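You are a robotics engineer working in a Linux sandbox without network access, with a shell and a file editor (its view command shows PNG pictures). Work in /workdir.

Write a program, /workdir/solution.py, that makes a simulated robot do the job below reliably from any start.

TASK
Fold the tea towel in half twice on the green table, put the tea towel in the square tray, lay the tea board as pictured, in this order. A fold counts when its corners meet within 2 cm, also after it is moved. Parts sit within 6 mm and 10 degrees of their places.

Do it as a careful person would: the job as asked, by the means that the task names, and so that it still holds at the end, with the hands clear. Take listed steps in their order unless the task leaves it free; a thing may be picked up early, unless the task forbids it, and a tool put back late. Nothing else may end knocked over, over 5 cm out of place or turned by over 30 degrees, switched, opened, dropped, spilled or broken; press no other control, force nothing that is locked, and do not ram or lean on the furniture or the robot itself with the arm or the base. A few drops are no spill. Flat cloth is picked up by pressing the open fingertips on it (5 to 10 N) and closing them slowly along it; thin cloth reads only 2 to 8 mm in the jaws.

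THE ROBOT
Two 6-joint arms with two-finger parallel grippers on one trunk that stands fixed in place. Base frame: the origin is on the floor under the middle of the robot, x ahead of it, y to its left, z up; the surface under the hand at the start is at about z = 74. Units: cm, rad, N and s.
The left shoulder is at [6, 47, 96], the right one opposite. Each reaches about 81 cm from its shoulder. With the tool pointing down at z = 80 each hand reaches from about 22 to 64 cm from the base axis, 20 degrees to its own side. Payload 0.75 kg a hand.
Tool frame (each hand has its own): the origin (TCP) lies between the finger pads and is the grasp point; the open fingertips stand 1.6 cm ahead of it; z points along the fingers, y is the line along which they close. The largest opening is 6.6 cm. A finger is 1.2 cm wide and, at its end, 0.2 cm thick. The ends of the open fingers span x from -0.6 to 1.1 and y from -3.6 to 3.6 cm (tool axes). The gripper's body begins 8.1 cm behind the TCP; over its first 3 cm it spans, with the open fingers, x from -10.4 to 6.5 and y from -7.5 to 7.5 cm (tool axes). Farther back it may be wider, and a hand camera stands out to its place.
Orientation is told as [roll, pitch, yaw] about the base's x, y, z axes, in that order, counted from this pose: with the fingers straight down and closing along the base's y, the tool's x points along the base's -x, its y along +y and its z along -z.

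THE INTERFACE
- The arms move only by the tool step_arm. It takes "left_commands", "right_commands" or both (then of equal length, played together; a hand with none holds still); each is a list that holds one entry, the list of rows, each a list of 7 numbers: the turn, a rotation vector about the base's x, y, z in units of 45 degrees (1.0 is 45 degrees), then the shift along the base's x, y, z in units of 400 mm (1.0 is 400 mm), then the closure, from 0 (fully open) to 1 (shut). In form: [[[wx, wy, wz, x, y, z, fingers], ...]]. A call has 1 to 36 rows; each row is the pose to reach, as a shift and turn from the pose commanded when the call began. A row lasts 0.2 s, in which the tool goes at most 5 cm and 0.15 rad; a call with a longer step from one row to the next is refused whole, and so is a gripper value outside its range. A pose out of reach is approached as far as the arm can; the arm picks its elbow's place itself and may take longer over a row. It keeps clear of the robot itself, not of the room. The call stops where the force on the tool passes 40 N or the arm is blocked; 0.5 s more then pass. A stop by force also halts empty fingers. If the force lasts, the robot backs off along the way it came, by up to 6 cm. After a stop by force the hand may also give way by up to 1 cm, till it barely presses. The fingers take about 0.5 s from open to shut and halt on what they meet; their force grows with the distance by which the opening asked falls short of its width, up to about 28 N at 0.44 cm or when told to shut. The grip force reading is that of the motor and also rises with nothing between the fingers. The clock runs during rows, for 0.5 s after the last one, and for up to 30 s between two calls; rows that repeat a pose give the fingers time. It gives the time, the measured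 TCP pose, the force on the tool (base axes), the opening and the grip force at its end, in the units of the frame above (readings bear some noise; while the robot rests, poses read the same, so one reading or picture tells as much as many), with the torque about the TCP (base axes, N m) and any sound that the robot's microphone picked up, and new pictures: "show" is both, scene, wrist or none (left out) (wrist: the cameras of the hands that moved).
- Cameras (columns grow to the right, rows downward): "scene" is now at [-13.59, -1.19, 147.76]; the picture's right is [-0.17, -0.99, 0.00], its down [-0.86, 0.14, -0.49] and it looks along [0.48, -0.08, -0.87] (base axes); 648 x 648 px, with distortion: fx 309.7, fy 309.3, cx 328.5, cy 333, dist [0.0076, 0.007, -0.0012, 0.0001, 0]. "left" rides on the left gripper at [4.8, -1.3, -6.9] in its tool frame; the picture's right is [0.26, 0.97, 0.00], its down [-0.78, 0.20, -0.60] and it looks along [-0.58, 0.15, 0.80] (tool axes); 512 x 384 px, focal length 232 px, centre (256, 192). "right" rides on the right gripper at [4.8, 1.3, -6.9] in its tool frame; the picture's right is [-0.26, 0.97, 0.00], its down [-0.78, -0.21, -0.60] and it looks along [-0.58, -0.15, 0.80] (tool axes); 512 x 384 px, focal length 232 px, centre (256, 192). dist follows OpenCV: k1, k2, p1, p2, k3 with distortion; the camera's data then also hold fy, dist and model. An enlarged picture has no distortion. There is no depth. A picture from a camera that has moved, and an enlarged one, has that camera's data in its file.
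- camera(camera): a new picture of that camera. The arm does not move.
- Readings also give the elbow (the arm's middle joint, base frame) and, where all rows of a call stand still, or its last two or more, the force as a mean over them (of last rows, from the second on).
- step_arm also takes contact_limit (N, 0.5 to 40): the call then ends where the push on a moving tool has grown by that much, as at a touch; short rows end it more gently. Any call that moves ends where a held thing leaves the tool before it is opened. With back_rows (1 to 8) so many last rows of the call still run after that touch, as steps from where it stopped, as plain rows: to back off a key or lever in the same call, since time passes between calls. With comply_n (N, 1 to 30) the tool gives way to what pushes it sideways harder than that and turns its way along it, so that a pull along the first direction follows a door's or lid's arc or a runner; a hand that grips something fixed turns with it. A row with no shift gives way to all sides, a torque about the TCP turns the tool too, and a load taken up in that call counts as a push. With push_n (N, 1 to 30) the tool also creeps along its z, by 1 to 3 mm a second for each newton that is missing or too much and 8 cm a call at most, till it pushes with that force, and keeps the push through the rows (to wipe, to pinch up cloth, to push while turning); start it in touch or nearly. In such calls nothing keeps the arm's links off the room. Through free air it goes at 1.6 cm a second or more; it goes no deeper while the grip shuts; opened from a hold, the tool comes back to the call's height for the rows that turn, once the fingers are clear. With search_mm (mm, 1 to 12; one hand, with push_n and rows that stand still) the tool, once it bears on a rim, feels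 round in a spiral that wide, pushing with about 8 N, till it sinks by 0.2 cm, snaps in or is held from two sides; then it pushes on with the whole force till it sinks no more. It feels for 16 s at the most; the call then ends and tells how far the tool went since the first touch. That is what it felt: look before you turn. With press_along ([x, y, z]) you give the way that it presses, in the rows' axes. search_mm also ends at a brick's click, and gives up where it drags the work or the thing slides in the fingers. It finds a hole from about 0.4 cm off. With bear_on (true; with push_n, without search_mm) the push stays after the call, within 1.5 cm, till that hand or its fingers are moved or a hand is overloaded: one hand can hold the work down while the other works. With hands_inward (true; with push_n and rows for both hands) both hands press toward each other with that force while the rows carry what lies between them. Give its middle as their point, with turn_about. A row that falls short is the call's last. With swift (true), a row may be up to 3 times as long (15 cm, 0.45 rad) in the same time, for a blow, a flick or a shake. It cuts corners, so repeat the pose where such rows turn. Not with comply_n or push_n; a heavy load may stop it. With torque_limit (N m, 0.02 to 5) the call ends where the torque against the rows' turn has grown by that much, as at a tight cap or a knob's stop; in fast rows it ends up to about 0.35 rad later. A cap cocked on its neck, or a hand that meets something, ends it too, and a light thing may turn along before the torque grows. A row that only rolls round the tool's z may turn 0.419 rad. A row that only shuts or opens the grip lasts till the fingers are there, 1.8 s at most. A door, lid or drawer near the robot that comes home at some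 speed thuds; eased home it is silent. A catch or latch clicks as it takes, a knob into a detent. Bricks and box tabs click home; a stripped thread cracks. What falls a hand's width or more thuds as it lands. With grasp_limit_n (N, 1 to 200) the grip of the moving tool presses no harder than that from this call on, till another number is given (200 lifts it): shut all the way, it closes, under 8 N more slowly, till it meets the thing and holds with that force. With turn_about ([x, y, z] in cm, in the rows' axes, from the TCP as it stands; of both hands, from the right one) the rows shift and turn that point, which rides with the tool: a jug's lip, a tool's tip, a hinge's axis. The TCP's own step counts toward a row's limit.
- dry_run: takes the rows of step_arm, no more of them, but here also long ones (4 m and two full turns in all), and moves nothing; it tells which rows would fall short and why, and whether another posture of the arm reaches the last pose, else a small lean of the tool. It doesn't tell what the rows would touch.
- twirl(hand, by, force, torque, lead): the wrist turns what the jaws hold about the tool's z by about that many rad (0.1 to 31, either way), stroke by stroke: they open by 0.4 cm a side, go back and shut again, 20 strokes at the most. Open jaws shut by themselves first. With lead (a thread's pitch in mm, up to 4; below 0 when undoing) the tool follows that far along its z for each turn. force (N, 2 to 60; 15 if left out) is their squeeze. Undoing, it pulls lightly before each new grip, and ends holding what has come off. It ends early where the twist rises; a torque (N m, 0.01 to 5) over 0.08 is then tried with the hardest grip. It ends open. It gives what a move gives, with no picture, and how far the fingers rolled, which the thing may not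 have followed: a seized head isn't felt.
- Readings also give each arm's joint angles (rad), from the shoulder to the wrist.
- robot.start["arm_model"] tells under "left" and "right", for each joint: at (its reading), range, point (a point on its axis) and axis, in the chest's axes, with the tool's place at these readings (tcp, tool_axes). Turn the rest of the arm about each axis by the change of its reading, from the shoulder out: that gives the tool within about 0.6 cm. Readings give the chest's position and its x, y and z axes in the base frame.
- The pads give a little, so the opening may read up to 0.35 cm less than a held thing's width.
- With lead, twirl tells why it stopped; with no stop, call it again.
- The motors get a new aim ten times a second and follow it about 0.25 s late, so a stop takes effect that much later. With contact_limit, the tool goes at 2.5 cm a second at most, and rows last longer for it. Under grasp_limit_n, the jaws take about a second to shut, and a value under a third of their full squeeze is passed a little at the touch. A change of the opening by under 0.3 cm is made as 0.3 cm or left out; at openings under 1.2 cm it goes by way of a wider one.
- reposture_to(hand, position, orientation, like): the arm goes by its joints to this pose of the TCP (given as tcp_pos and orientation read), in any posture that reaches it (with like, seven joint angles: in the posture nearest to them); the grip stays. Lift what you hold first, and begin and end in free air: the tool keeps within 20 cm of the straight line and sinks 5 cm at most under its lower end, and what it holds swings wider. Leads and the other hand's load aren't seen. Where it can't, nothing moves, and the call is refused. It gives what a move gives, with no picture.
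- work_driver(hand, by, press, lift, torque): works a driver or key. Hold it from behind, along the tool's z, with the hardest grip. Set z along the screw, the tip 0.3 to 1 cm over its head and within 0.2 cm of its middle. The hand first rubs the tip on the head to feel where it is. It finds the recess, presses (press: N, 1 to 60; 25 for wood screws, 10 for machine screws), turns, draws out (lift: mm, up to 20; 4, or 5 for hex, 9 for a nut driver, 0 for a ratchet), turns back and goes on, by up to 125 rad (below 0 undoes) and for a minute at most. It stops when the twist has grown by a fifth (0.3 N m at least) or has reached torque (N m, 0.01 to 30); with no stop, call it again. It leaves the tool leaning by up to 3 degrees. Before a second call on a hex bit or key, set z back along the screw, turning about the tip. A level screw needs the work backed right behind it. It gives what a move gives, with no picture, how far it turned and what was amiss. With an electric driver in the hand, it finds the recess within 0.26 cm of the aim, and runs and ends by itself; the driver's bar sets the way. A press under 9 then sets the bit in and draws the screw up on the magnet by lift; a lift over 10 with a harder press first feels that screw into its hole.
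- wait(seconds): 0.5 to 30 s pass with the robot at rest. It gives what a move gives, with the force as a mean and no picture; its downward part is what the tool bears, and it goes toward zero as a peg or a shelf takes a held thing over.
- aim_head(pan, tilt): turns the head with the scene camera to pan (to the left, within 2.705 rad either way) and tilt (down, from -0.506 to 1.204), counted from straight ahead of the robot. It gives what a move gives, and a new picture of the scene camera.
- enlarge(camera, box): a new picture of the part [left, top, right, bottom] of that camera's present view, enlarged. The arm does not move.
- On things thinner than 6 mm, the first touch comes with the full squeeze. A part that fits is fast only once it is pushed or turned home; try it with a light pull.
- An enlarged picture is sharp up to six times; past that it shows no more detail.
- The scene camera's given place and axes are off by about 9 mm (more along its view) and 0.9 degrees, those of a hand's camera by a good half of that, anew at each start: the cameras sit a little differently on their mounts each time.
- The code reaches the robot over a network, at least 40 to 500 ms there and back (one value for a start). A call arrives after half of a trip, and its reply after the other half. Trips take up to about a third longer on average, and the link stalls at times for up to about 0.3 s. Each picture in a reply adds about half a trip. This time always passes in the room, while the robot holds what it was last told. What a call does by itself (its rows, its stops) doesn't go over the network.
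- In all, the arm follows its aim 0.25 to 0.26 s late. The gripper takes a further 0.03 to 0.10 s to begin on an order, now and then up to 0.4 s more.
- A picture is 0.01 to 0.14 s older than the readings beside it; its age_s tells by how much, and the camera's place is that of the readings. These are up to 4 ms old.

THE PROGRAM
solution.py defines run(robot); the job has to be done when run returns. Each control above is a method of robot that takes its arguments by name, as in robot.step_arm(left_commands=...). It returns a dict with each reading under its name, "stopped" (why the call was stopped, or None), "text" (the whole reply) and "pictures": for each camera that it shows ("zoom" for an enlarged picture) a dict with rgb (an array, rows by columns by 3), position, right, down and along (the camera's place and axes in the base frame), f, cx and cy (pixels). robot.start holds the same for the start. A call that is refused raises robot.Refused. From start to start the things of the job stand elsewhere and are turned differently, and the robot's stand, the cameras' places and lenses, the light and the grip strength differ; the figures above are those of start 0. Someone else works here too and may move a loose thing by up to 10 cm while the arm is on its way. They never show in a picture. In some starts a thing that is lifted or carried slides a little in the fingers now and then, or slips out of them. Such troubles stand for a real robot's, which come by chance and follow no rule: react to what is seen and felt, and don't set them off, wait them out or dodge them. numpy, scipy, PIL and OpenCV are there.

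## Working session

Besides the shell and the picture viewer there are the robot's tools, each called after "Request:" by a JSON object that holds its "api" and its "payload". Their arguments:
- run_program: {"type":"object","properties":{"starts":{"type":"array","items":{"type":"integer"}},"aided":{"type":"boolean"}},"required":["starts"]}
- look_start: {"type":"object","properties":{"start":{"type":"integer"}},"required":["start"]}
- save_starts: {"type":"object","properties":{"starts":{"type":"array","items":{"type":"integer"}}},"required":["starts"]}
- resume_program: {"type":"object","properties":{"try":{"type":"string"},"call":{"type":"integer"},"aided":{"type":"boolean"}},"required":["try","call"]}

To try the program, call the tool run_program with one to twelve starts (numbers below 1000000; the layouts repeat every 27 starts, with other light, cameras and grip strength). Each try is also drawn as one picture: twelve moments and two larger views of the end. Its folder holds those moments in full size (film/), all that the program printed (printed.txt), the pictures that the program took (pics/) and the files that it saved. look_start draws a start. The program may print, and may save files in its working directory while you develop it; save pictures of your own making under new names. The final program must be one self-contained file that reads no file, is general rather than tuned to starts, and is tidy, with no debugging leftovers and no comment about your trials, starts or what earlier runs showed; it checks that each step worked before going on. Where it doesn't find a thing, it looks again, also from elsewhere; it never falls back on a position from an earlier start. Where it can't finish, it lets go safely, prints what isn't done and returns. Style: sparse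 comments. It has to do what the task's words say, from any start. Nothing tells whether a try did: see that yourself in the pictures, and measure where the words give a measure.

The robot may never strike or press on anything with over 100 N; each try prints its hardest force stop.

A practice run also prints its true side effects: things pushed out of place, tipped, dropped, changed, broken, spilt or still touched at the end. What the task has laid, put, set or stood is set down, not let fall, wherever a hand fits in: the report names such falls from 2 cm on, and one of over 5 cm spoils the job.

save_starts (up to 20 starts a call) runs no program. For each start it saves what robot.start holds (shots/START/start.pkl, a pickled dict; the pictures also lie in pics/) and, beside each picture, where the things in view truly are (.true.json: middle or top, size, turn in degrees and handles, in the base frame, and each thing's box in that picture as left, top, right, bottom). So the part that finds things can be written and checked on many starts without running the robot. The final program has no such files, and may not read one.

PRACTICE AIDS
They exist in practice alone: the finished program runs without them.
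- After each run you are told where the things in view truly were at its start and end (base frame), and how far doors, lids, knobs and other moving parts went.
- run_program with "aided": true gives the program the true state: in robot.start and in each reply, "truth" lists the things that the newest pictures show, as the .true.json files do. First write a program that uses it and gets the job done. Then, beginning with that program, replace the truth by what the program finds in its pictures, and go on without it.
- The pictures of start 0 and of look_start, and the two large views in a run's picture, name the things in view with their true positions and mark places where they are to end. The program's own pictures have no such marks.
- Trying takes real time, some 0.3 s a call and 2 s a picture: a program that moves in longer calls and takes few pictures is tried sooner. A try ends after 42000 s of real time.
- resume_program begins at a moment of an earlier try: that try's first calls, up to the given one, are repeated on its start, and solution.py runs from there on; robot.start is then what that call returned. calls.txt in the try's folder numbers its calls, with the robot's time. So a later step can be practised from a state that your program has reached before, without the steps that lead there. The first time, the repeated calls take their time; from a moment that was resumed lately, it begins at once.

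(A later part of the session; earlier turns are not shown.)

```bash
cd /workdir && sed -n 480,920p src/h_folder.py
```

```text
        return self.grips_at(hand, xy, bearing(hand, xy), (0.0, -0.4, 0.4, -0.8, 0.8), floor=floor)

    def slide(self, grips, shifts):
        """Press fingertips on the cloth and slide each through its shifts."""
        rig = self.rig
        self.hover(grips, 0.8)
        if self.press(grips, 3.0):
            ways = {hand: rig.position(hand) + at(np.atleast_2d(shifts[hand]), 0.0) for hand in grips}
            speed = np.clip(max(np.abs(shift).max() for shift in shifts.values()) / 10, 0.5, 1.2)
            rig.move({hand: [(point, None, None) for point in way] for hand, way in ways.items()},
                     speed=speed, push_n=3.0, **PRESSING)
        self.leave(list(grips))

    def smooth(self, cloth, tried):
        """Pull the ends of a side apart that lie too near to each other; tells whether there is such a side."""
        ends = cloth.ends.copy()
        ends[cloth.ears] = cloth.corners[cloth.ears]
        points = ends + (2.2 + 2 * np.isin(range(4), cloth.ears))[:, None] * unit(cloth.middle - ends)
        touches = [{hand: self.touches(hand, point)[:12] for hand in HANDS} for point in points]
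        plans = []
        for first, second in permutations(range(4), 2):
            slack = TOWEL - min(norm(ends[first] - ends[second]), norm(cloth.corners[first] - cloth.corners[second]) + 0.2)
            outward, side = unit(points[first] - points[second]), frozenset((first, second))
            if (first - second) % 2 == 0 or not 1.25 + 0.25 * bool(cloth.ears) < slack < tried.get(side, np.inf) - 0.3:
                continue
            for cost, grips in islice(together(touches[first]["left"], touches[second]["right"], 4.0), int(outward[1] > -0.5)):
                shifts = {hand: sense * (slack / 2 + 1.3) * outward for hand, sense in SIDE.items()}
                plans.append((0.3 * cost - slack, side, slack, grips, shifts))
            for hand in HANDS if slack > 1.5 else ():
                for cost, grip in touches[first][hand][:1]:
                    plans.append((6 + 0.3 * cost - 0.5 * (outward @ AHEAD), side, slack, {hand: grip}, {hand: min(slack + 1, 6) * outward}))
        for _, side, slack, grips, shifts in sorted(plans, key=lambda plan: plan[0]):
            if self.effort([{hand: replace(grip, xy=grip.xy + 0.6 * shifts[hand]).pose() for hand, grip in grips.items()}], 0.8) < np.inf:
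                tried[side] = slack
                self.slide(grips, shifts)
                return True
        return False

    def rub(self, cloth, ear):
        """Roll out a corner that is turned over on top, while the other hand holds the towel down."""
        corner = cloth.corners[ear]
        outward, lack = unit(corner - cloth.middle), norm(cloth.outline - corner).min()
        shift = (2 * lack + 1) * outward
        plans = []
        for hand, turned in product(HANDS, (0.0, -0.3, 0.3)):
            start, pin = corner - (2 * lack - 0.3) * outward, corner - 25 * heading(angle_of(outward) + turned)
            ways = {hand: [(cost + self.effort([{hand: replace(grip, xy=start + 0.7 * shift).pose()}], 0.8), grip)
                           for cost, grip in self.touches(hand, start)[:25]], other(hand): self.touches(other(hand), pin)[:12]}
            plans += [(cost + 3 * abs(turned), hand, grips) for cost, grips in islice(together(**ways, gap=4.0), 1) if cost < np.inf]
        for _, hand, grips in sorted(plans, key=lambda plan: plan[0])[:1]:
            self.slide(grips, {hand: shift, other(hand): np.zeros(2)})
        return bool(plans)

    def cure(self, cloth, tried):
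        """Do something against the flaws of the open towel; tells whether anything was left to try."""
        if self.smooth(cloth, tried):
            return True
        for ear in cloth.ears:
            if ear not in tried and "comb" not in tried:
                tried[ear] = 0
                if self.rub(cloth, ear):
                    return True
        if "comb" in tried or not self.comb(cloth):
            return False
        tried.clear()
        tried["comb"] = 0
        return True

    def drag(self, points, shifts):
        """Slide the whole towel by a point for each hand; tells whether the hands reach that."""
        def reachable(hand, point, way):
            ways = [(cost + self.effort([{hand: replace(grip, xy=point + shift).pose()} for shift in way], 0.8), grip)
                    for cost, grip in self.touches(hand, point)[:25]]
            return [way for way in ways if way[0] < np.inf]

        for _, grips in islice(together(*map(reachable, HANDS, points, shifts)), 1):
            self.slide(grips, dict(zip(HANDS, shifts)))
            return True
        return False

    def swivel(self, cloth, sense):
        """Give the towel a quarter turn on the spot."""
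        for share in (0.72, 0.6, 0.5):
            arms = share * (cloth.corners[[3, 1] if sense > 0 else [0, 2]] - cloth.middle)
            angles = angle_of(arms)[:, None] + sense * np.linspace(0, np.pi / 2, 6)[1:]
            if self.drag(cloth.middle + arms, norm(arms)[:, None, None] * heading(angles) - arms[:, None]):
                return True
        return False

    def comb(self, cloth):
        """Slide a hem out over the table's edge and back: the edge turns out a corner that is tucked under."""
        if not cloth.ears or min(cloth.ears) > 1 and not self.swivel(cloth, 1 if 3 in cloth.ears else -1):
            return False
        if min(cloth.ears) > 1:
            cloth = self.prepare()
        near, far = cloth.corners[:2], cloth.corners[:1:-1]
        way = min(max(x + 3.8 - self.scene.front_edge(y) for x, y in near[[k for k in cloth.ears if k < 2] or [0, 1]]), 16)
        sides = [blend(near, near[::-1], 0.15), blend(far, far[::-1], 0.15)]
        if any(self.drag(blend(*sides, part), [[-way * AHEAD]] * 2) for part in (0.25, 0.35, 0.45)):
            cloth = self.prepare()
            far = cloth.outline[[np.argmax(cloth.outline @ [1, side]) for side in (1, -1)]]
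            self.drag(far + 5 * unit(cloth.middle - far), [[(self.place[0] + 9.7 - far[:, 0].mean() + 3.5) * AHEAD]] * 2)
        return True

    def lies_flat(self, cloth, leniency):
        if cloth.area < 0.9 * TOWEL ** 2 or cloth.ears and leniency < 2:
            return False
        _, stray, lack = cloth.flaws(TOWEL, TOWEL)
        slack = TOWEL - sum(norm(points - np.roll(points, 1, 0)) for points in (cloth.ends, cloth.corners)) / 2
        return slack.max() < 1.3 * leniency and stray < 1.2 * leniency and lack < 1.3 * leniency

    def retrieve(self, cloth):
        """Take the towel back out of the tray."""
        ways = [way for part in (0.0, 0.25, 0.5) for point in blend(cloth.middle, cloth.corners, part)
                for way in self.grips_at("left", point, bearing("left", point), (0.0, -0.3, 0.3, -0.6, 0.6), floor=TRAY_FLOOR)[:1]]
        if not ways:
            raise Trouble("the towel is out of reach")
        grip = cheapest(ways)[1]
        if self.pinch({"left": grip}, 3.6):
            self.lift([{"left": grip.pose(3)}, *({"left": holding("left", blend(grip.xy, self.place, part), height, grip.yaw, grip.lean)}
                                                 for part, height in ((0.0, 18), (0.15, 35)))])
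        self.put_down()

    def spread(self):
        cloth = self.prepare()
        for _ in range(3):
            if within(self.scene.tray, TRAY_SIZE, cloth.middle):
                self.retrieve(cloth)
                cloth = self.prepare()
        if cloth.area < 0.6 * TOWEL ** 2 and self.fetch(cloth):
            cloth = self.prepare()
        for attempt in range(20):
            if self.time_used() > 1:
                break
            tried = {}
            for _ in range(7):
                if self.lies_flat(cloth, 1 + 0.06 * attempt) or not cloth.is_open or not self.cure(cloth, tried):
                    break
                cloth = self.prepare()
            if self.lies_flat(cloth, 1.35 + 0.06 * attempt):
                return cloth
            plan = self.plan_spreading(cloth, bool(cloth.ears) and "comb" in tried, 8.0 * np.clip(attempt - 1, 0, 2))
            if plan:
                self.spread_by_two(cloth, *plan)
            else:
                self.spread_by_one(cloth, attempt)
            cloth = self.prepare()
        raise Trouble("the towel could not be folded neatly in good time")

    def iron(self, cloth, diagonal, least, beyond):
        """Stretch a diagonal of the flat towel if it is slack by some amount; gives the towel as it then lies."""
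        slack = TOWEL * np.sqrt(2) - norm(np.subtract(*cloth.ends[diagonal]))
        for part, inset in product((0.0, 0.2, 0.35), (3, 5, 7)) if slack > least else ():
            pair = np.vstack([cloth.ends[:2], blend(cloth.ends[2:], cloth.ends[1::-1], part)])[diagonal]
            outward = unit(pair - pair[::-1])
            if self.drag(pair - inset * outward, (slack / 2 + beyond) * outward[:, None]):
                return self.prepare()
        return cloth

    # ------------------------------------------------------------ folding

    def halving(self, grips, span, strip, far, bow, tilt):
        """Lift the towel by its middle line, turn that till one hand is ahead and lay both halves down to its left."""
        near, left = other(far), left_of(heading(strip[2]))
        centre, chord = (grips[near].xy + grips[far].xy) / 2, grips[far].xy - grips[near].xy

        def step(xy, height, part, back=0.0):
            yaw = blend(angle_of(chord), strip[2], part)
            return {hand: holding(hand, xy + SIDE[hand] * SIDE[far] * span / 2 * heading(yaw), height, yaw,
                                  blend(grips[hand].lean, bow * (hand == near) * heading(yaw), part) + back * left)
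                    for hand in HANDS}

        lift = [step(centre, height, 0) for height in (3, 10, 16.5)]
        lift += [step(blend(centre, strip[:2] + 14.5 * left, part), 16.5, part) for part in (*np.linspace(0.1, 1, 10), 1, 1)]
        stroke = ((13, 14.5, 0), (3.5, 10.2, 0.2), (-1, 6.4, 0.6), (-5, 3, 1), (-6.1, 1.0, 1))
        return lift, [step(strip[:2] + y * left, height, 1, share * tilt) for y, height, share in stroke]

    def plan_halving(self, cloth, far):
        """The cost, the grips and the way of the first fold; the strip comes to lie at its place if there is room."""
        middles, across = cloth.middle_line()
        ways = {hand: self.grips_at(hand, middle + 1.9 * SIDE[hand] * across + (0.25 - 0.15 * SIDE[far]) * left_of(across),
                                    angle_of(-SIDE[far] * across), (0.0, -0.15, 0.15)) for hand, middle in zip(HANDS, middles)}
        strips = []
        for shift, slant in product(Grid((-1.5, -7.5), (6.5, 5), 1.5).xy.reshape(-1, 2), (0.0, -0.25, -0.5)):
            strip, off = np.append(self.strip + shift, slant), norm(shift) - 10 * slant
            swept = np.append(on_board(strip, np.array([0, 3.0])), slant)
            strips.append((self.crowding(swept, (TOWEL, 20)) + min(off, 2 + 0.15 * off), strip))
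        best = np.inf, None, None
        for cost, grips in islice(together(**ways), 1):
            for extra, strip in sorted(strips, key=lambda way: way[0]):
                for bow, tilt in product((0.4, 0.15, 0.0), (0.6, 0.2)) if cost + extra < best[0] else ():
                    lift, lay = self.halving(grips, TOWEL - 3.5, strip, far, bow, tilt)
                    upright = sum(0.6 - min(axes[:2, 2] @ left_of(heading(strip[2])), 0.6) for _, axes in lay[-1].values())
                    effort = self.effort(lift + lay, 3.0, 2.0) + 0.4 - bow + 1.5 * upright
                    best = cheapest([best, (cost + extra + effort, grips, (strip, far, bow, tilt))])
        return best

    def fold_once(self, cloth):
        """Fold the flat towel in half, or only slide it nearer if the hands cannot do that where it lies."""
        cost, grips, way = self.plan_halving(cloth, "right")
        if cost > 16:
            cost, grips, way = cheapest([(cost, grips, way), self.plan_halving(cloth, "left")])
        if cost == np.inf:
            return self.shift(cloth.corners, np.array([max(self.edge + TOWEL / 2 + 1, self.place[0] - 4), self.place[1]]))
        if self.pinch(grips, 3.6):
            lift, lay = self.halving(grips, self.span() + 0.6, *way)
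            if self.lift(lift) and self.follow(lay, speed=1.8):
                return self.release(HANDS, 3.0, -1.3 * left_of(heading(way[0][2])))
        return self.put_down()

    def scoop(self, hand, grip, depths):
        """The cost and the lean of a grip in which a finger lies under the border at some depths."""
        best = np.inf, grip
        for pitch, cost in SCOOP_PITCHES.items():
            if cost < best[0]:
                leant = replace(grip, pitch=pitch)
                steps = [{hand: leant.scooping(hand, depth, SCOOP_JAWS).pose()} for depth in depths]
                best = cheapest([best, (cost + self.effort(steps, SCOOP_JAWS, twist=TWIST), leant)])
        return best

    def enter(self, arches, depth):
        """Slide a finger along the table into the mouth of each arch; tells whether nothing was in the way."""
        rig = self.rig
        outside, inside = ({hand: arch.scooping(hand, way, SCOOP_JAWS) for hand, arch in arches.items()} for way in (OUTSIDE, depth))
        self.hover(outside, SCOOP_JAWS)
        if not self.press_true(outside, 3.0):
            return False
        rig.move({hand: [(at(grip.pose()[0], rig.position(hand)[2]), None, None)] for hand, grip in inside.items()},
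                 rows=7, push_n=2.0, **PRESSING)
        return self.follow([poses(inside, 0.3)], rows=2)

    def clamp(self, arches, depth, least):
        """Close the upper fingers on the lower ones; gives where they hold, if they hold at least some thickness."""
        rig = self.rig
        rig.move({hand: [(*arch.scooping(hand, depth, 0.0).pose(0.4), 0.0)] for hand, arch in arches.items()}, rows=8, grasp_limit_n=200)
        if all(least < rig.opening(hand) < 0.7 for hand in arches):
            return {hand: (rig.position(hand) + TIP * rig.axes(hand)[:, 2])[:2] for hand in arches}
        return None

    def withdraw(self, hands, width, lowest):
        """Raise the upper fingers, let the lower ones sink toward a height, and draw both back out of the cloth."""
        rig, ways = self.rig, {}
        for hand in hands:
            position, axes = rig.pose(hand)
            sink = np.clip(position[2] + TIP * axes[2, 2] - lowest, 0, 0.8)
            opened = position + (width - rig.opening(hand)) / 2 * np.sign(axes[2, 1]) * axes[:, 1] - sink * UP
            ways[hand] = [(opened + at(-back * unit(axes[:2, 2]), rise), axes, width) for back, rise in ((0, 0), (2, 0.3), (4, 1.8))]
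        rig.move({hand: way[:1] for hand, way in ways.items()}, rows=4)
        rig.move({hand: way[1:] for hand, way in ways.items()}, rows=3)
        self.leave(hands)

    def fit_turn(self, hand, grip, corners):
        """The cost and the steps of turning the end over, each changed as little as reach and room allow."""
        costs, steps = np.full(len(TURN), np.inf), TURN.copy()
        for extra, dodge in DODGES:
            poor = np.flatnonzero(costs > extra + 0.3)
            for k, pose in zip(poor, turning(hand, grip, grip.xy, corners, TURN[poor] + dodge) if len(poor) else ()):
                cost = extra + self.effort([{hand: pose}], 1.0, twist=TWIST)
                if cost < costs[k]:
                    costs[k], steps[k] = cost, TURN[k] + dodge
        return costs.max(), steps

    def pages(self, hand, corners):
        """A hand's ways to do its part in the second fold, with their costs."""
        side = SIDE[hand]
        near, far = corners[[0, 3] if hand == "left" else [1, 2]]
        inward = side * left_of(unit(near - far))
        middle, end = (xy + RIDGE_INSET * inward for xy in ((near + far) / 2, near + FLAP * unit(far - near) + HIDDEN[hand] * inward))
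        ending = np.inf, None, None
        for skew in (0.04, 0.2, 0.35, 0.5):
            cost, grip = self.scoop(hand, Grip(end, angle_of(inward) - side * skew), [DEPTH + 0.2])
            if cost + 5 * skew < ending[0]:
                turn_cost, steps = self.fit_turn(hand, grip, corners)
                ending = cheapest([ending, (cost + 5 * skew + turn_cost, grip, steps)])
        ways = []
        for skew in (0.0, 0.15, 0.3) if ending[0] < np.inf else ():
            cost, entry = self.scoop(hand, Grip(middle, angle_of(inward) + side * skew), [OUTSIDE, DEPTH + 0.2])
            for gather in (replace(entry, pitch=pitch) for pitch in (0.5, 0.57, 0.65, 0.73, 0.81, 0.9)):
                ways.append((ending[0] + cost + 6 * skew + 2 * abs(gather.pitch - 0.7) + self.effort([{hand: gather.pose()}], JAW, twist=TWIST),
                             Page(gather, entry, *ending[1:])))
        return [way for way in ways if way[0] < np.inf]

    def plan_turning(self, corners):
        """The cost of the second fold and each hand's part in it."""
        pairs = ((a + b, {"left": one, "right": two}) for (a, one), (b, two) in product(*(self.pages(hand, corners) for hand in HANDS)))
        for cost, pages in sorted(pairs, key=lambda pair: pair[0]):
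            if hand_gap(poses({hand: page.gather for hand, page in pages.items()})) > 1.5:
                left, right = (page.sweep(hand, corners) for hand, page in pages.items())
                if all(hand_gap(dict(zip(HANDS, pair))) > 1.0 for pair in (*zip(left, right), (left[2], right[3]))):
                    return cost, pages
        return np.inf, None

    def shift(self, corners, middle):
        """Slide the folded towel till it lies straight with its middle at a place; tells whether it was moved."""
        centre, along = corners.mean(0), corners[2:].mean(0) - corners[:2].mean(0)
        if norm(middle - centre) + abs(along[1]) / 2 < 0.9:
            return False
        arm, lead = max(norm(along) / 2 - 5.5, 4.0), 2 * unit(middle - centre)
        for direction in heading(np.pi + np.array([-0.3, 0.3, np.pi - 0.3] if arm > 4 else [-0.8, -1.6, 0.0])):
            points = lead + arm * np.array([direction, -direction])
            if self.drag(centre + points, (middle + points @ rz(angle_of(along))[:2, :2] - centre - points)[:, None]):
                return True
        return False

    def take_end(self, pages, corners, least):
        """Get a finger under both layers on each side and clamp the near end; gives where the hands hold, and its corners.

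        One hand holds the towel while the finger of the other runs along under its border.
        """
        arches = self.gather({hand: page.gather for hand, page in pages.items()}, 4.9)
        if not (arches and self.follow([poses(arches, 3.5)], rows=3)):
            return None
        entries = {hand: replace(page.entry, xy=arches[hand].xy) for hand, page in pages.items()}
        if not (self.enter(entries, DEPTH) and self.clamp({"left": entries["left"]}, DEPTH, least)):
            return None
        starts, ahead = {}, lengthwise(corners)
        for hand, side, thickness in (("right", [1, 2], 0.16), ("left", [0, 3], least)):
            cloth, outward = self.look(corners), SIDE[hand] * left_of(ahead)
            drift = (cloth.beyond(blend(*corners[side], 0.19), outward, 0.0) * outward
                     - cloth.beyond(corners[:2].mean(0), -ahead, -SHRINK) * ahead)
            end = pages[hand].end.moved(drift - SHRINK * ahead)
            self.rig.go(hand, *entries[hand].scooping(hand, DEPTH, SCOOP_JAWS).pose(0.3), SCOOP_JAWS, rows=4)
            self.rig.go(hand, *end.scooping(hand, DEPTH, SCOOP_JAWS).pose(0.3), speed=0.8, spin=0.06)
            held = self.clamp({hand: end}, DEPTH, thickness)
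            if not held:
                return None
            starts.update(held)
        return starts, corners + np.outer([1, 1, 0, 0], drift)

    def fold_again(self, cloth, attempt):
        """Lay the near end on the far one, or only slide the towel to its place if that makes it much easier."""
        corners = np.array([*cloth.end(-1), *cloth.end(1)[::-1]])
        cost, pages = self.plan_turning(corners)
        if cost > self.plan_turning(folded(self.strip, TOWEL))[0] + 3 * attempt and self.shift(corners, self.strip) or not pages:
            return None
        taken = self.take_end(pages, corners, 0.205 if attempt < 3 else 0.185)
        if taken:
            starts, corners = taken
            cloth, ahead = self.look(corners), lengthwise(corners)
            near, far = cloth.beyond(corners[:2].mean(0), -ahead), cloth.beyond(corners[2:].mean(0), ahead)
            if abs(near) < 1.8 and abs(far) < 2.2:
                corners += np.outer([-near, -near, far, far], ahead)
                ways = (turning(hand, page.end, starts[hand], corners, page.steps) for hand, page in pages.items())
                *steps, last = (dict(zip(HANDS, pair)) for pair in zip(*ways))
                if not (self.follow(steps, speed=1.8, spin=0.11) and self.follow([last], rows=4)):
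                    return self.put_down()
        return self.withdraw(HANDS, 2.4, TABLE + 1.5)

    # ------------------------------------------------------------ into the tray

    def carrying(self, grip, start, middle, spin, aside, stroke):
        """Lift the folded towel by its border, turn it and draw it out in the tray."""
        def step(xy, height, yaw):
            ways = [clamping(xy, height, yaw, pitch, -SCOOP_ROLL) for pitch in np.arange(*np.minimum([0.5 + 0.05 * height, 0.5 + 0.1 * height], [0.75, 1.35]), 0.05)]
            return {"left": min(ways, key=lambda pose: max(strain("left", *pose, TWIST), 0.5))}

        trailing = heading(angle_of(middle - start) + spin + aside)
        end = self.scene.tray[:2] - rz(spin)[:2, :2] @ (middle - start) + rz(grip.yaw + spin)[:2, :2] @ [1.7, -0.6]
        lift = [step(blend(start, middle, part), height, grip.yaw) for part, height in ((0.1, 3), (0.7, 10), (1.0, 21))]
        way = (stroke, stroke, stroke, 0.68 * stroke, 0.45 * stroke, 0.21 * stroke, 1.4, 0)
        heights = (21, 21, 15, 11.3, 8.5, 5.3, 3.0, 1.5)
        return lift, [step(end + back * trailing, height, grip.yaw + spin) for back, height in zip(way, heights)]

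    def plan_taking(self, corners):
        """The cost of taking the folded towel next to its corners, the left hand's grip and that of the right, which helps."""
        across = unit(corners[2] - corners[3])
        xy = corners[3] + RIDGE_INSET * across - TRAY_FLAP * left_of(across)
        scoops = ((5 * skew, self.scoop("left", Grip(xy, angle_of(across) + skew), [OUTSIDE, TRAY_DEPTH])) for skew in (0.0, 0.15, 0.3))
        cost, grip = cheapest((extra + cost, grip) for extra, (cost, grip) in scoops)
        helpers = self.grips_at("right", xy + 2.4 * heading(grip.yaw), angle_of(-across), (0.0, -0.15, 0.15), PITCHES[4:8])
        return (cost + helpers[0][0], grip, helpers[0][1]) if helpers and cost < np.inf else (np.inf, None, None)

    def plan_carrying(self, grip, corners):
        """The cost and the way of laying the folded towel in the tray."""
        across = unit(corners[2] - corners[3])
        middle = corners[3] + TOWEL / 4 * across - 6.7 * left_of(across)
        plans = []
        for spin, aside, stroke in product(np.arange(-0.3, 1.1, 0.12), (0.0, -0.3, 0.3), (18, 15, 12)):
            way = middle, spin, aside, stroke
            lift, lay = self.carrying(grip, grip.inside("left", TRAY_DEPTH), *way)
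            fit = 1.5 * np.sin(2 * (angle_of(across) + spin - self.scene.tray[2])) ** 4 + 2 * abs(aside) + 0.2 * (18 - stroke) + 0.3 * abs(spin)
            plans.append((fit + self.effort(lift + lay, 1.4, twist=TWIST), way))
        return cheapest(plans)

    def to_tray(self, cloth, attempt):
        """While the right hand holds an arch up, the left one takes all four layers; it lays them in the tray."""
        left, right = cloth.end(1)
        corners = np.array([*cloth.corners[:2], right, left])
        cost, grip, helper = self.plan_taking(corners)
        if cost > self.plan_taking(folded(self.square, TOWEL / 2))[0] + 2 * attempt and self.shift(corners, self.square) or not helper:
            return None
        cost, way = self.plan_carrying(grip, corners)
        if cost == np.inf:
            return self.porter.clear(np.where(grown(within(self.scene.tray, TRAY_SIZE, MAP.xy), 12 / MAP.step), 2, self.headroom))
        arch = self.gather({"right": helper}, 4.6)
        if not arch:
            return self.leave(["right"])
        ahead = left_of(unit(right - left))
        arches = {"left": grip.moved(((arch["right"].xy - helper.xy) @ ahead) * ahead)}
        inside = self.enter(arches, TRAY_DEPTH)
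        self.follow([poses(arch, 4)], rows=3)
        start = inside and self.clamp(arches, TRAY_DEPTH, 0.325)
        if start:
            self.rig.park(["right"])
            lift, lay = self.carrying(grip, start["left"], *way)
            if not (self.follow(lift + lay[:2], speed=2.2, spin=0.09) and self.follow(lay[2:], speed=1.8)):
                return self.put_down()
        return self.withdraw(["left"], SCOOP_JAWS, TRAY_FLOOR + 0.5)

    # ------------------------------------------------------------ all in turn

    def stage(self, cloth, leniency):
        """How far the towel is: 1 folded once, 2 folded twice, 3 in the tray; 0 if it is not folded neatly."""
        try:
            sides, stray, lack = cloth.flaws(TOWEL / 2, TOWEL / 2)
        except Trouble:
            return 0
        if stray > 1.3 * leniency or lack > 1.6 * leniency or cloth.evenness() < 0.55 / leniency:
            return 0
        if np.abs(sides - [0, TOWEL / 2, 0, TOWEL / 2]).max() < 1.6:
            return 1
        if sides.max() < 1.45 * leniency and np.abs(sides).sum() < 3.6 * leniency:
            return 2 + within(self.scene.tray, TRAY_SIZE - 13, cloth.middle)
        return 0

    def fold_and_stow(self):
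        """Do one step after the other, look after each, and begin anew where the folds are not neat."""
        while True:
            cloth = self.iron(self.spread(), [0, 2], 0.9, 0.4)
            self.fold_once(self.iron(cloth, [3, 1], -1.0, 1.0))
            attempts = {1: 0, 2: 0}
            while max(attempts.values()) < 6:
                cloth = self.prepare()
                stage = self.stage(cloth, 1 + 0.4 * self.time_used() ** 3)
                if stage == 3:
                    return
                if not stage:
                    break
                attempts[stage] += 1
                (self.fold_again if stage == 1 else self.to_tray)(cloth, attempts[stage])
```

```bash
cd /workdir && cat src/g_cloth.py src/i_main.py && cat exp/r23.py
```

```text
# ---------------------------------------------------------------- seeing the towel

TOWEL = 28.5
CHECK = 3.45
PACE = 0.25


def printed(u, v):
    """How dark the checks are at places on the towel, counted from its white corner."""
    first, second = (np.clip(0.5 + (0.775 - np.abs((w + 0.45) % CHECK - CHECK / 2)) / 0.2, 0, 1) for w in (u, v))
    return first + second + 1.2 * first * second


def standardised(samples):
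    return unit(samples - samples.mean(-1, keepdims=True))


def patch(along, across, step=0.2):
    return Grid((along[0], across[0]), (along[1] + 0.01, across[1] + 0.01), step).xy.reshape(-1, 2)


def crossing(first, second):
    """Where two lines meet, each given as a point and a normal."""
    return np.linalg.solve([first[1], second[1]], [first[0] @ first[1], second[0] @ second[1]])


class Cloth:
    """The towel seen from above: its outline, counter-clockwise, and where that is hem and corner."""

    def __init__(self, view, centre, floor, others, ground):
        self.grid = grid = Grid(centre[:2] - 30, centre[:2] + 30, 0.1)
        red, light, blue = np.moveaxis(grid.rectify(view, view.levels, floor + 0.1), -1, 0)
        self.ink = blue - red - light
        self.mask = towel_patch(view, grid, others, ground[MAP.index(grid.xy)], floor + 0.1)
        if not self.mask.any():
            raise Trouble("the towel is not in sight")
        contours = cv2.findContours(np.uint8(self.mask.T), cv2.RETR_EXTERNAL, cv2.CHAIN_APPROX_NONE)[0]
        points = grid.low + grid.step * max(contours, key=len)[::-1, 0]
        points = ndimage.gaussian_filter1d(points, 1.5, axis=0, mode="wrap")
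        way = np.cumsum(norm(points - np.roll(points, 1, 0)))
        self.outline = np.stack([np.interp(np.arange(way[0], way[-1], PACE), way, v) for v in points.T], 1)
        self.tangents = unit(ndimage.gaussian_filter1d(self.outline, 1 / PACE, axis=0, order=1, mode="wrap"))
        self.middle, self.area = grid.xy[self.mask].mean(0), self.mask.sum() * grid.step ** 2

    def likeness(self, origins, directions, points, patterns):
        """How well patches laid at origins along directions match each pattern, at best over small turns and shifts."""
        best = -1.0
        for angle in (-0.14, -0.07, 0.0, 0.07, 0.14):
            along = heading(angle_of(directions) + angle)[:, None]
            for shift in (-0.15, 0.0, 0.15):
                xy = origins[:, None] + points[:, :1] * along + (points[:, 1:] + shift) * left_of(along)
                seen = sample(self.ink, (xy - self.grid.low)[..., ::-1] / self.grid.step)
                best = np.maximum(best, standardised(seen) @ standardised(patterns).T)
        return best

    @cached_property
    def hems(self):
        """For each point of the outline, its likeness to the towel's white hem and to its blue one."""
        points = patch((-1.9, 1.9), (0.15, 2.95))
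        u, v = points.T
        patterns = [printed(u + phase, depth) for depth in (v, TOWEL - v) for phase in np.arange(16) * CHECK / 16]
        return self.likeness(self.outline, self.tangents, points, np.array(patterns)).reshape(-1, 2, 16).max(-1)

    @cached_property
    def tips(self):
        """The outline's sharp points as (index, turn of the outline there, likeness to a corner of the towel)."""
        arm = int(2.2 / PACE)
        onward, back = (unit(np.roll(self.outline, -k, 0) - self.outline) for k in (arm, -arm))
        bend = wrap(angle_of(onward) - angle_of(-back))
        index = np.flatnonzero((bend > 0.7) & (bend == ndimage.maximum_filter1d(bend, 2 * arm + 1, mode="wrap")))
        points = patch((0.15, 3.0), (0.15, 3.0))
        u, v = points.T
        patterns = np.array([printed(a, b) for a in (u, TOWEL - u) for b in (v, TOWEL - v)])
        along = heading(angle_of(onward + back)[index] - np.pi / 4)
        match = np.max([self.likeness(self.outline[index] + shift * along, along, points, patterns)
                        for shift in (-0.3, -0.15, 0.0)], (0, 2))
        return list(zip(index, bend[index], match))

    def pairs(self, crosswise=0.0):
        """Pairs of outline points to lift the towel by, the best first: (worth, first, second, known to be taut).

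        Points on a hem are better than points on a fold, and best if they lie on the same hem.
        Pairs that lie one ahead of the other are worth so much more as crosswise says.
        """
        count, likeness, kind = len(self.outline), self.hems.max(1), self.hems.argmax(1)
        corners, tips = (np.array([index for index, _, match in self.tips if match > least], int) for least in (0.9, 0.72))
        cramped = 4 - np.min(cdist(self.outline, self.outline[tips]), 1, initial=4)
        first, second = np.mgrid[:count:2, :count:2].reshape(2, -1)
        chord, steps = self.outline[second] - self.outline[first], (second - first) % count
        length, hem = norm(chord), np.clip((likeness - 0.72) / 0.18, 0, 1)
        askew = sum(np.abs(wrap(angle_of(self.tangents[index]) - angle_of(chord))) for index in (first, second))
        hemmed = np.cumsum(np.tile(likeness > 0.85, 2)) * PACE
        hemmed = hemmed[first + steps] - hemmed[first]
        same = ((kind[first] == kind[second]) & (steps * PACE < 27)
                & np.all((corners - first[:, None]) % count > steps[:, None], 1))
        straight = np.clip(1.2 - askew, 0, 1)
        alone = 5 * hem - 1.2 * cramped
        worth = (0.5 * np.minimum(length, 41 - length) + alone[first] + alone[second]
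                 + same * hem[first] * hem[second] * (3 + straight * (5 + 0.3 * np.minimum(hemmed, 20))))
        for start, end in zip(corners, np.roll(corners, -1)):
            whole = (end - start) % count
            if norm(self.outline[end] - self.outline[start]) > max(TOWEL - 3.5, whole * PACE - 3.5):
                worth += 6 * ((first - start) % count + steps < whole)
        worth += crosswise * unit(chord)[:, 0] ** 2
        worth[(length < 8) | (length > 26) | (2 * steps > count)] = -np.inf
        taut = same & (straight == 1) & (hemmed > length - 2)
        while worth.max(initial=-np.inf) > -np.inf:
            best = np.argmax(worth)
            yield worth[best], first[best], second[best], taut[best]
            worth[np.abs(first - first[best]) + np.abs(second - second[best]) < 2.5 / PACE] = -np.inf

    def side(self, outward, low=-0.35, high=0.35):
        """A line along part of the side that faces a direction, as a point and its outward normal."""
        ahead, aside = self.outline @ outward, self.outline @ left_of(outward)
        share = (aside - aside.min()) / np.ptp(aside) - 0.5
        facing = (share > low) & (share < high) & (self.tangents @ left_of(outward) > 0.7)
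        points = self.outline[facing & (ahead > np.max(ahead[facing], initial=-np.inf) - 3)]
        if len(points) < 6:
            raise Trouble("the towel has no straight side")
        dx, dy, x, y = cv2.fitLine(np.float32(points), cv2.DIST_L1, 0, 0.01, 0.01)[:, 0].astype(float)
        normal = np.array([dy, -dx])
        return np.array([x, y]), normal * np.sign(normal @ outward)

    @cached_property
    def corners(self):
        """Where the four sides meet: near left, near right, far right, far left."""
        yaw = wrap(4 * enclosing_box(self.outline)[0][2]) / 4
        sides = [self.side(heading(yaw + quarter * np.pi / 2)) for quarter in (1, 2, 3, 0)]
        return np.array([crossing(sides[k], sides[(k + 1) % 4]) for k in range(4)])

    def end(self, sense):
        """The left and the right corner of the near (-1) or the far (1) end, from the sides right next to them."""
        ahead = heading(wrap(4 * enclosing_box(self.outline)[0][2]) / 4)
        hem = self.side(sense * ahead, -0.42, 0.42)
        return [crossing(hem, self.side(side * left_of(ahead), *sorted(-side * sense * np.array([0.12, 0.45])))) for side in (1, -1)]

    @cached_property
    def ends(self):
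        """For each of the corners, the tip of the outline near it that is most like a corner of the towel."""
        index, _, match = map(np.array, zip(*self.tips))
        return self.outline[index[np.argmax(match - 0.08 * cdist(self.corners, self.outline[index]), 1)]]

    @property
    def is_open(self):
        """Whether it lies spread out but for some pleats."""
        return self.area > 0.76 * TOWEL ** 2 and norm(self.ends - np.roll(self.ends, 1, 0)).min() > TOWEL - 9

    @cached_property
    def ears(self):
        """The corners that are turned over."""
        if not self.is_open:
            return []
        whole = [index for index, bend, match in self.tips if match > 0.88 and bend > 1.2]
        lack = cdist(self.corners, self.outline)
        return [k for k in range(4) if 0.85 < lack[k].min() < 6.5 and not np.any(lack[k, whole] < 3.5)]

    def flaws(self, width, length):
        """How far the sides differ from a rectangle's, how far the outline strays, and the worst lack at a corner."""
        corners = self.corners
        sides = np.roll(corners, -1, 0) - corners
        inside = np.min([(self.outline - corner) @ left_of(unit(side)) for corner, side in zip(corners, sides)], 0)
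        lack = [norm(self.outline - corner).min() for corner in corners]
        return norm(sides) - [width, length, width, length], np.abs(inside).max(), max(lack)

    def beyond(self, point, outward, unseen=np.inf):
        """How far the side that runs near a point lies beyond it."""
        ahead, aside = ((self.outline - point) @ np.c_[outward, left_of(outward)]).T
        near = ahead[(np.abs(aside) < 2.5) & (np.abs(ahead) < 3)]
        return np.median(near) if len(near) else unseen

    def evenness(self):
        """How like one even pattern of checks three quarters of the top face are at least."""
        inside = shrunk(self.mask, 12)
        ink = (self.ink - self.ink[inside].mean()) * inside
        yaw = enclosing_box(self.outline)[0][2]
        pattern = 0.0
        for axis in (yaw, yaw + np.pi / 2):
            waves = np.exp(2j * np.pi / CHECK * self.grid.xy[inside] @ heading(axis + np.arange(-0.2, 0.21, 0.02)).T)
            parts = ink[inside] @ waves
            pattern += np.real(waves * np.conj(parts))[:, np.argmax(np.abs(parts))]
        model = np.zeros(ink.shape)
        model[inside] = pattern
        both, first, second = (self.grid.ring_mean(image, 0, 2.6)[inside] for image in (ink * model, ink ** 2, model ** 2))
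        return np.quantile(both / np.sqrt(first * second), 0.25)

    def whiteness(self, outward):
        """Near 1 if the side that faces a direction is the white hem, near -1 if the opposite one is."""
        facing = self.tangents @ left_of(outward)
        white, blue = np.maximum(self.hems - 0.75, 0).T
        return np.tanh(np.sum((white - blue) * np.sign(facing) * (np.abs(facing) > 0.9)) / 3)

    def halfway(self, near, far, inward):
        """The middle of a side: there a white stripe ends, as counted from the white hem."""
        along, shifts = unit(far - near), np.arange(-1.7, 1.71, 0.05)
        points = (near + far) / 2 + shifts[:, None] * along
        xy = points[:, None] + np.arange(0.6, 4, 0.1)[:, None] * inward
        rise = np.mean(self.grid.read(self.ink, xy + 0.15 * along) - self.grid.read(self.ink, xy - 0.15 * along), 1)
        middle = points[np.argmax((np.abs(rise) + self.whiteness(-along) * rise) * np.exp(-shifts ** 2 / 3))]
        rim = self.outline[np.argmin(norm(self.outline - middle))]
        return middle + ((rim - middle) @ inward) * inward

    def middle_line(self):
        """The middles of the left and the right side, and the direction from the one to the other."""
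        near_left, near_right, far_right, far_left = self.corners
        across = unit(near_right + far_right - near_left - far_left)
        return [self.halfway(near_left, far_left, across), self.halfway(near_right, far_right, -across)], across


# ---------------------------------------------------------------- the job

HEAD_AIMS = ((-0.08, 0.87), (-0.2, 0.92), (0.03, 0.8))


def look_round(rig):
    """Calibrate on the tea board and map the table; where that fails, again with the head turned otherwise."""
    for pan, tilt in HEAD_AIMS:
        rig.park()
        rig.aim_head(pan, tilt)
        try:
            panorama = rig.raw_panorama()
            return Scene(rig, calibrate(rig, panorama), rig.calibrated("scene", panorama))
        except Trouble as trouble:
            failure = trouble
    raise failure


def give_up(rig):
    """Lower whatever a hand still grips till it touches, and let go."""
    for hand in HANDS:
        if rig.closure[hand] == 1:
            rig.go(hand, at(rig.position(hand), TABLE + 2.5), contact_limit=15)
            rig.go(hand, opening=min(JAW, rig.opening(hand) + 2), rows=3)


def run(robot):
    rig = Rig(robot)
    undone = ["fold the towel twice and put it in the tray", "lay the tea board"]
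    try:
        scene = look_round(rig)
        porter = Porter(rig, scene)
        for step in (Folder(rig, scene, porter).fold_and_stow, porter.lay_board):
            step()
            undone.pop(0)
    except (Trouble, robot.Refused) as trouble:
        print(f"Not done: {'; '.join(undone)} ({trouble}).")
        give_up(rig)
    rig.park()
CAP=[740,640]
def run(robot): whole(robot,560,2,board_until=0)
```

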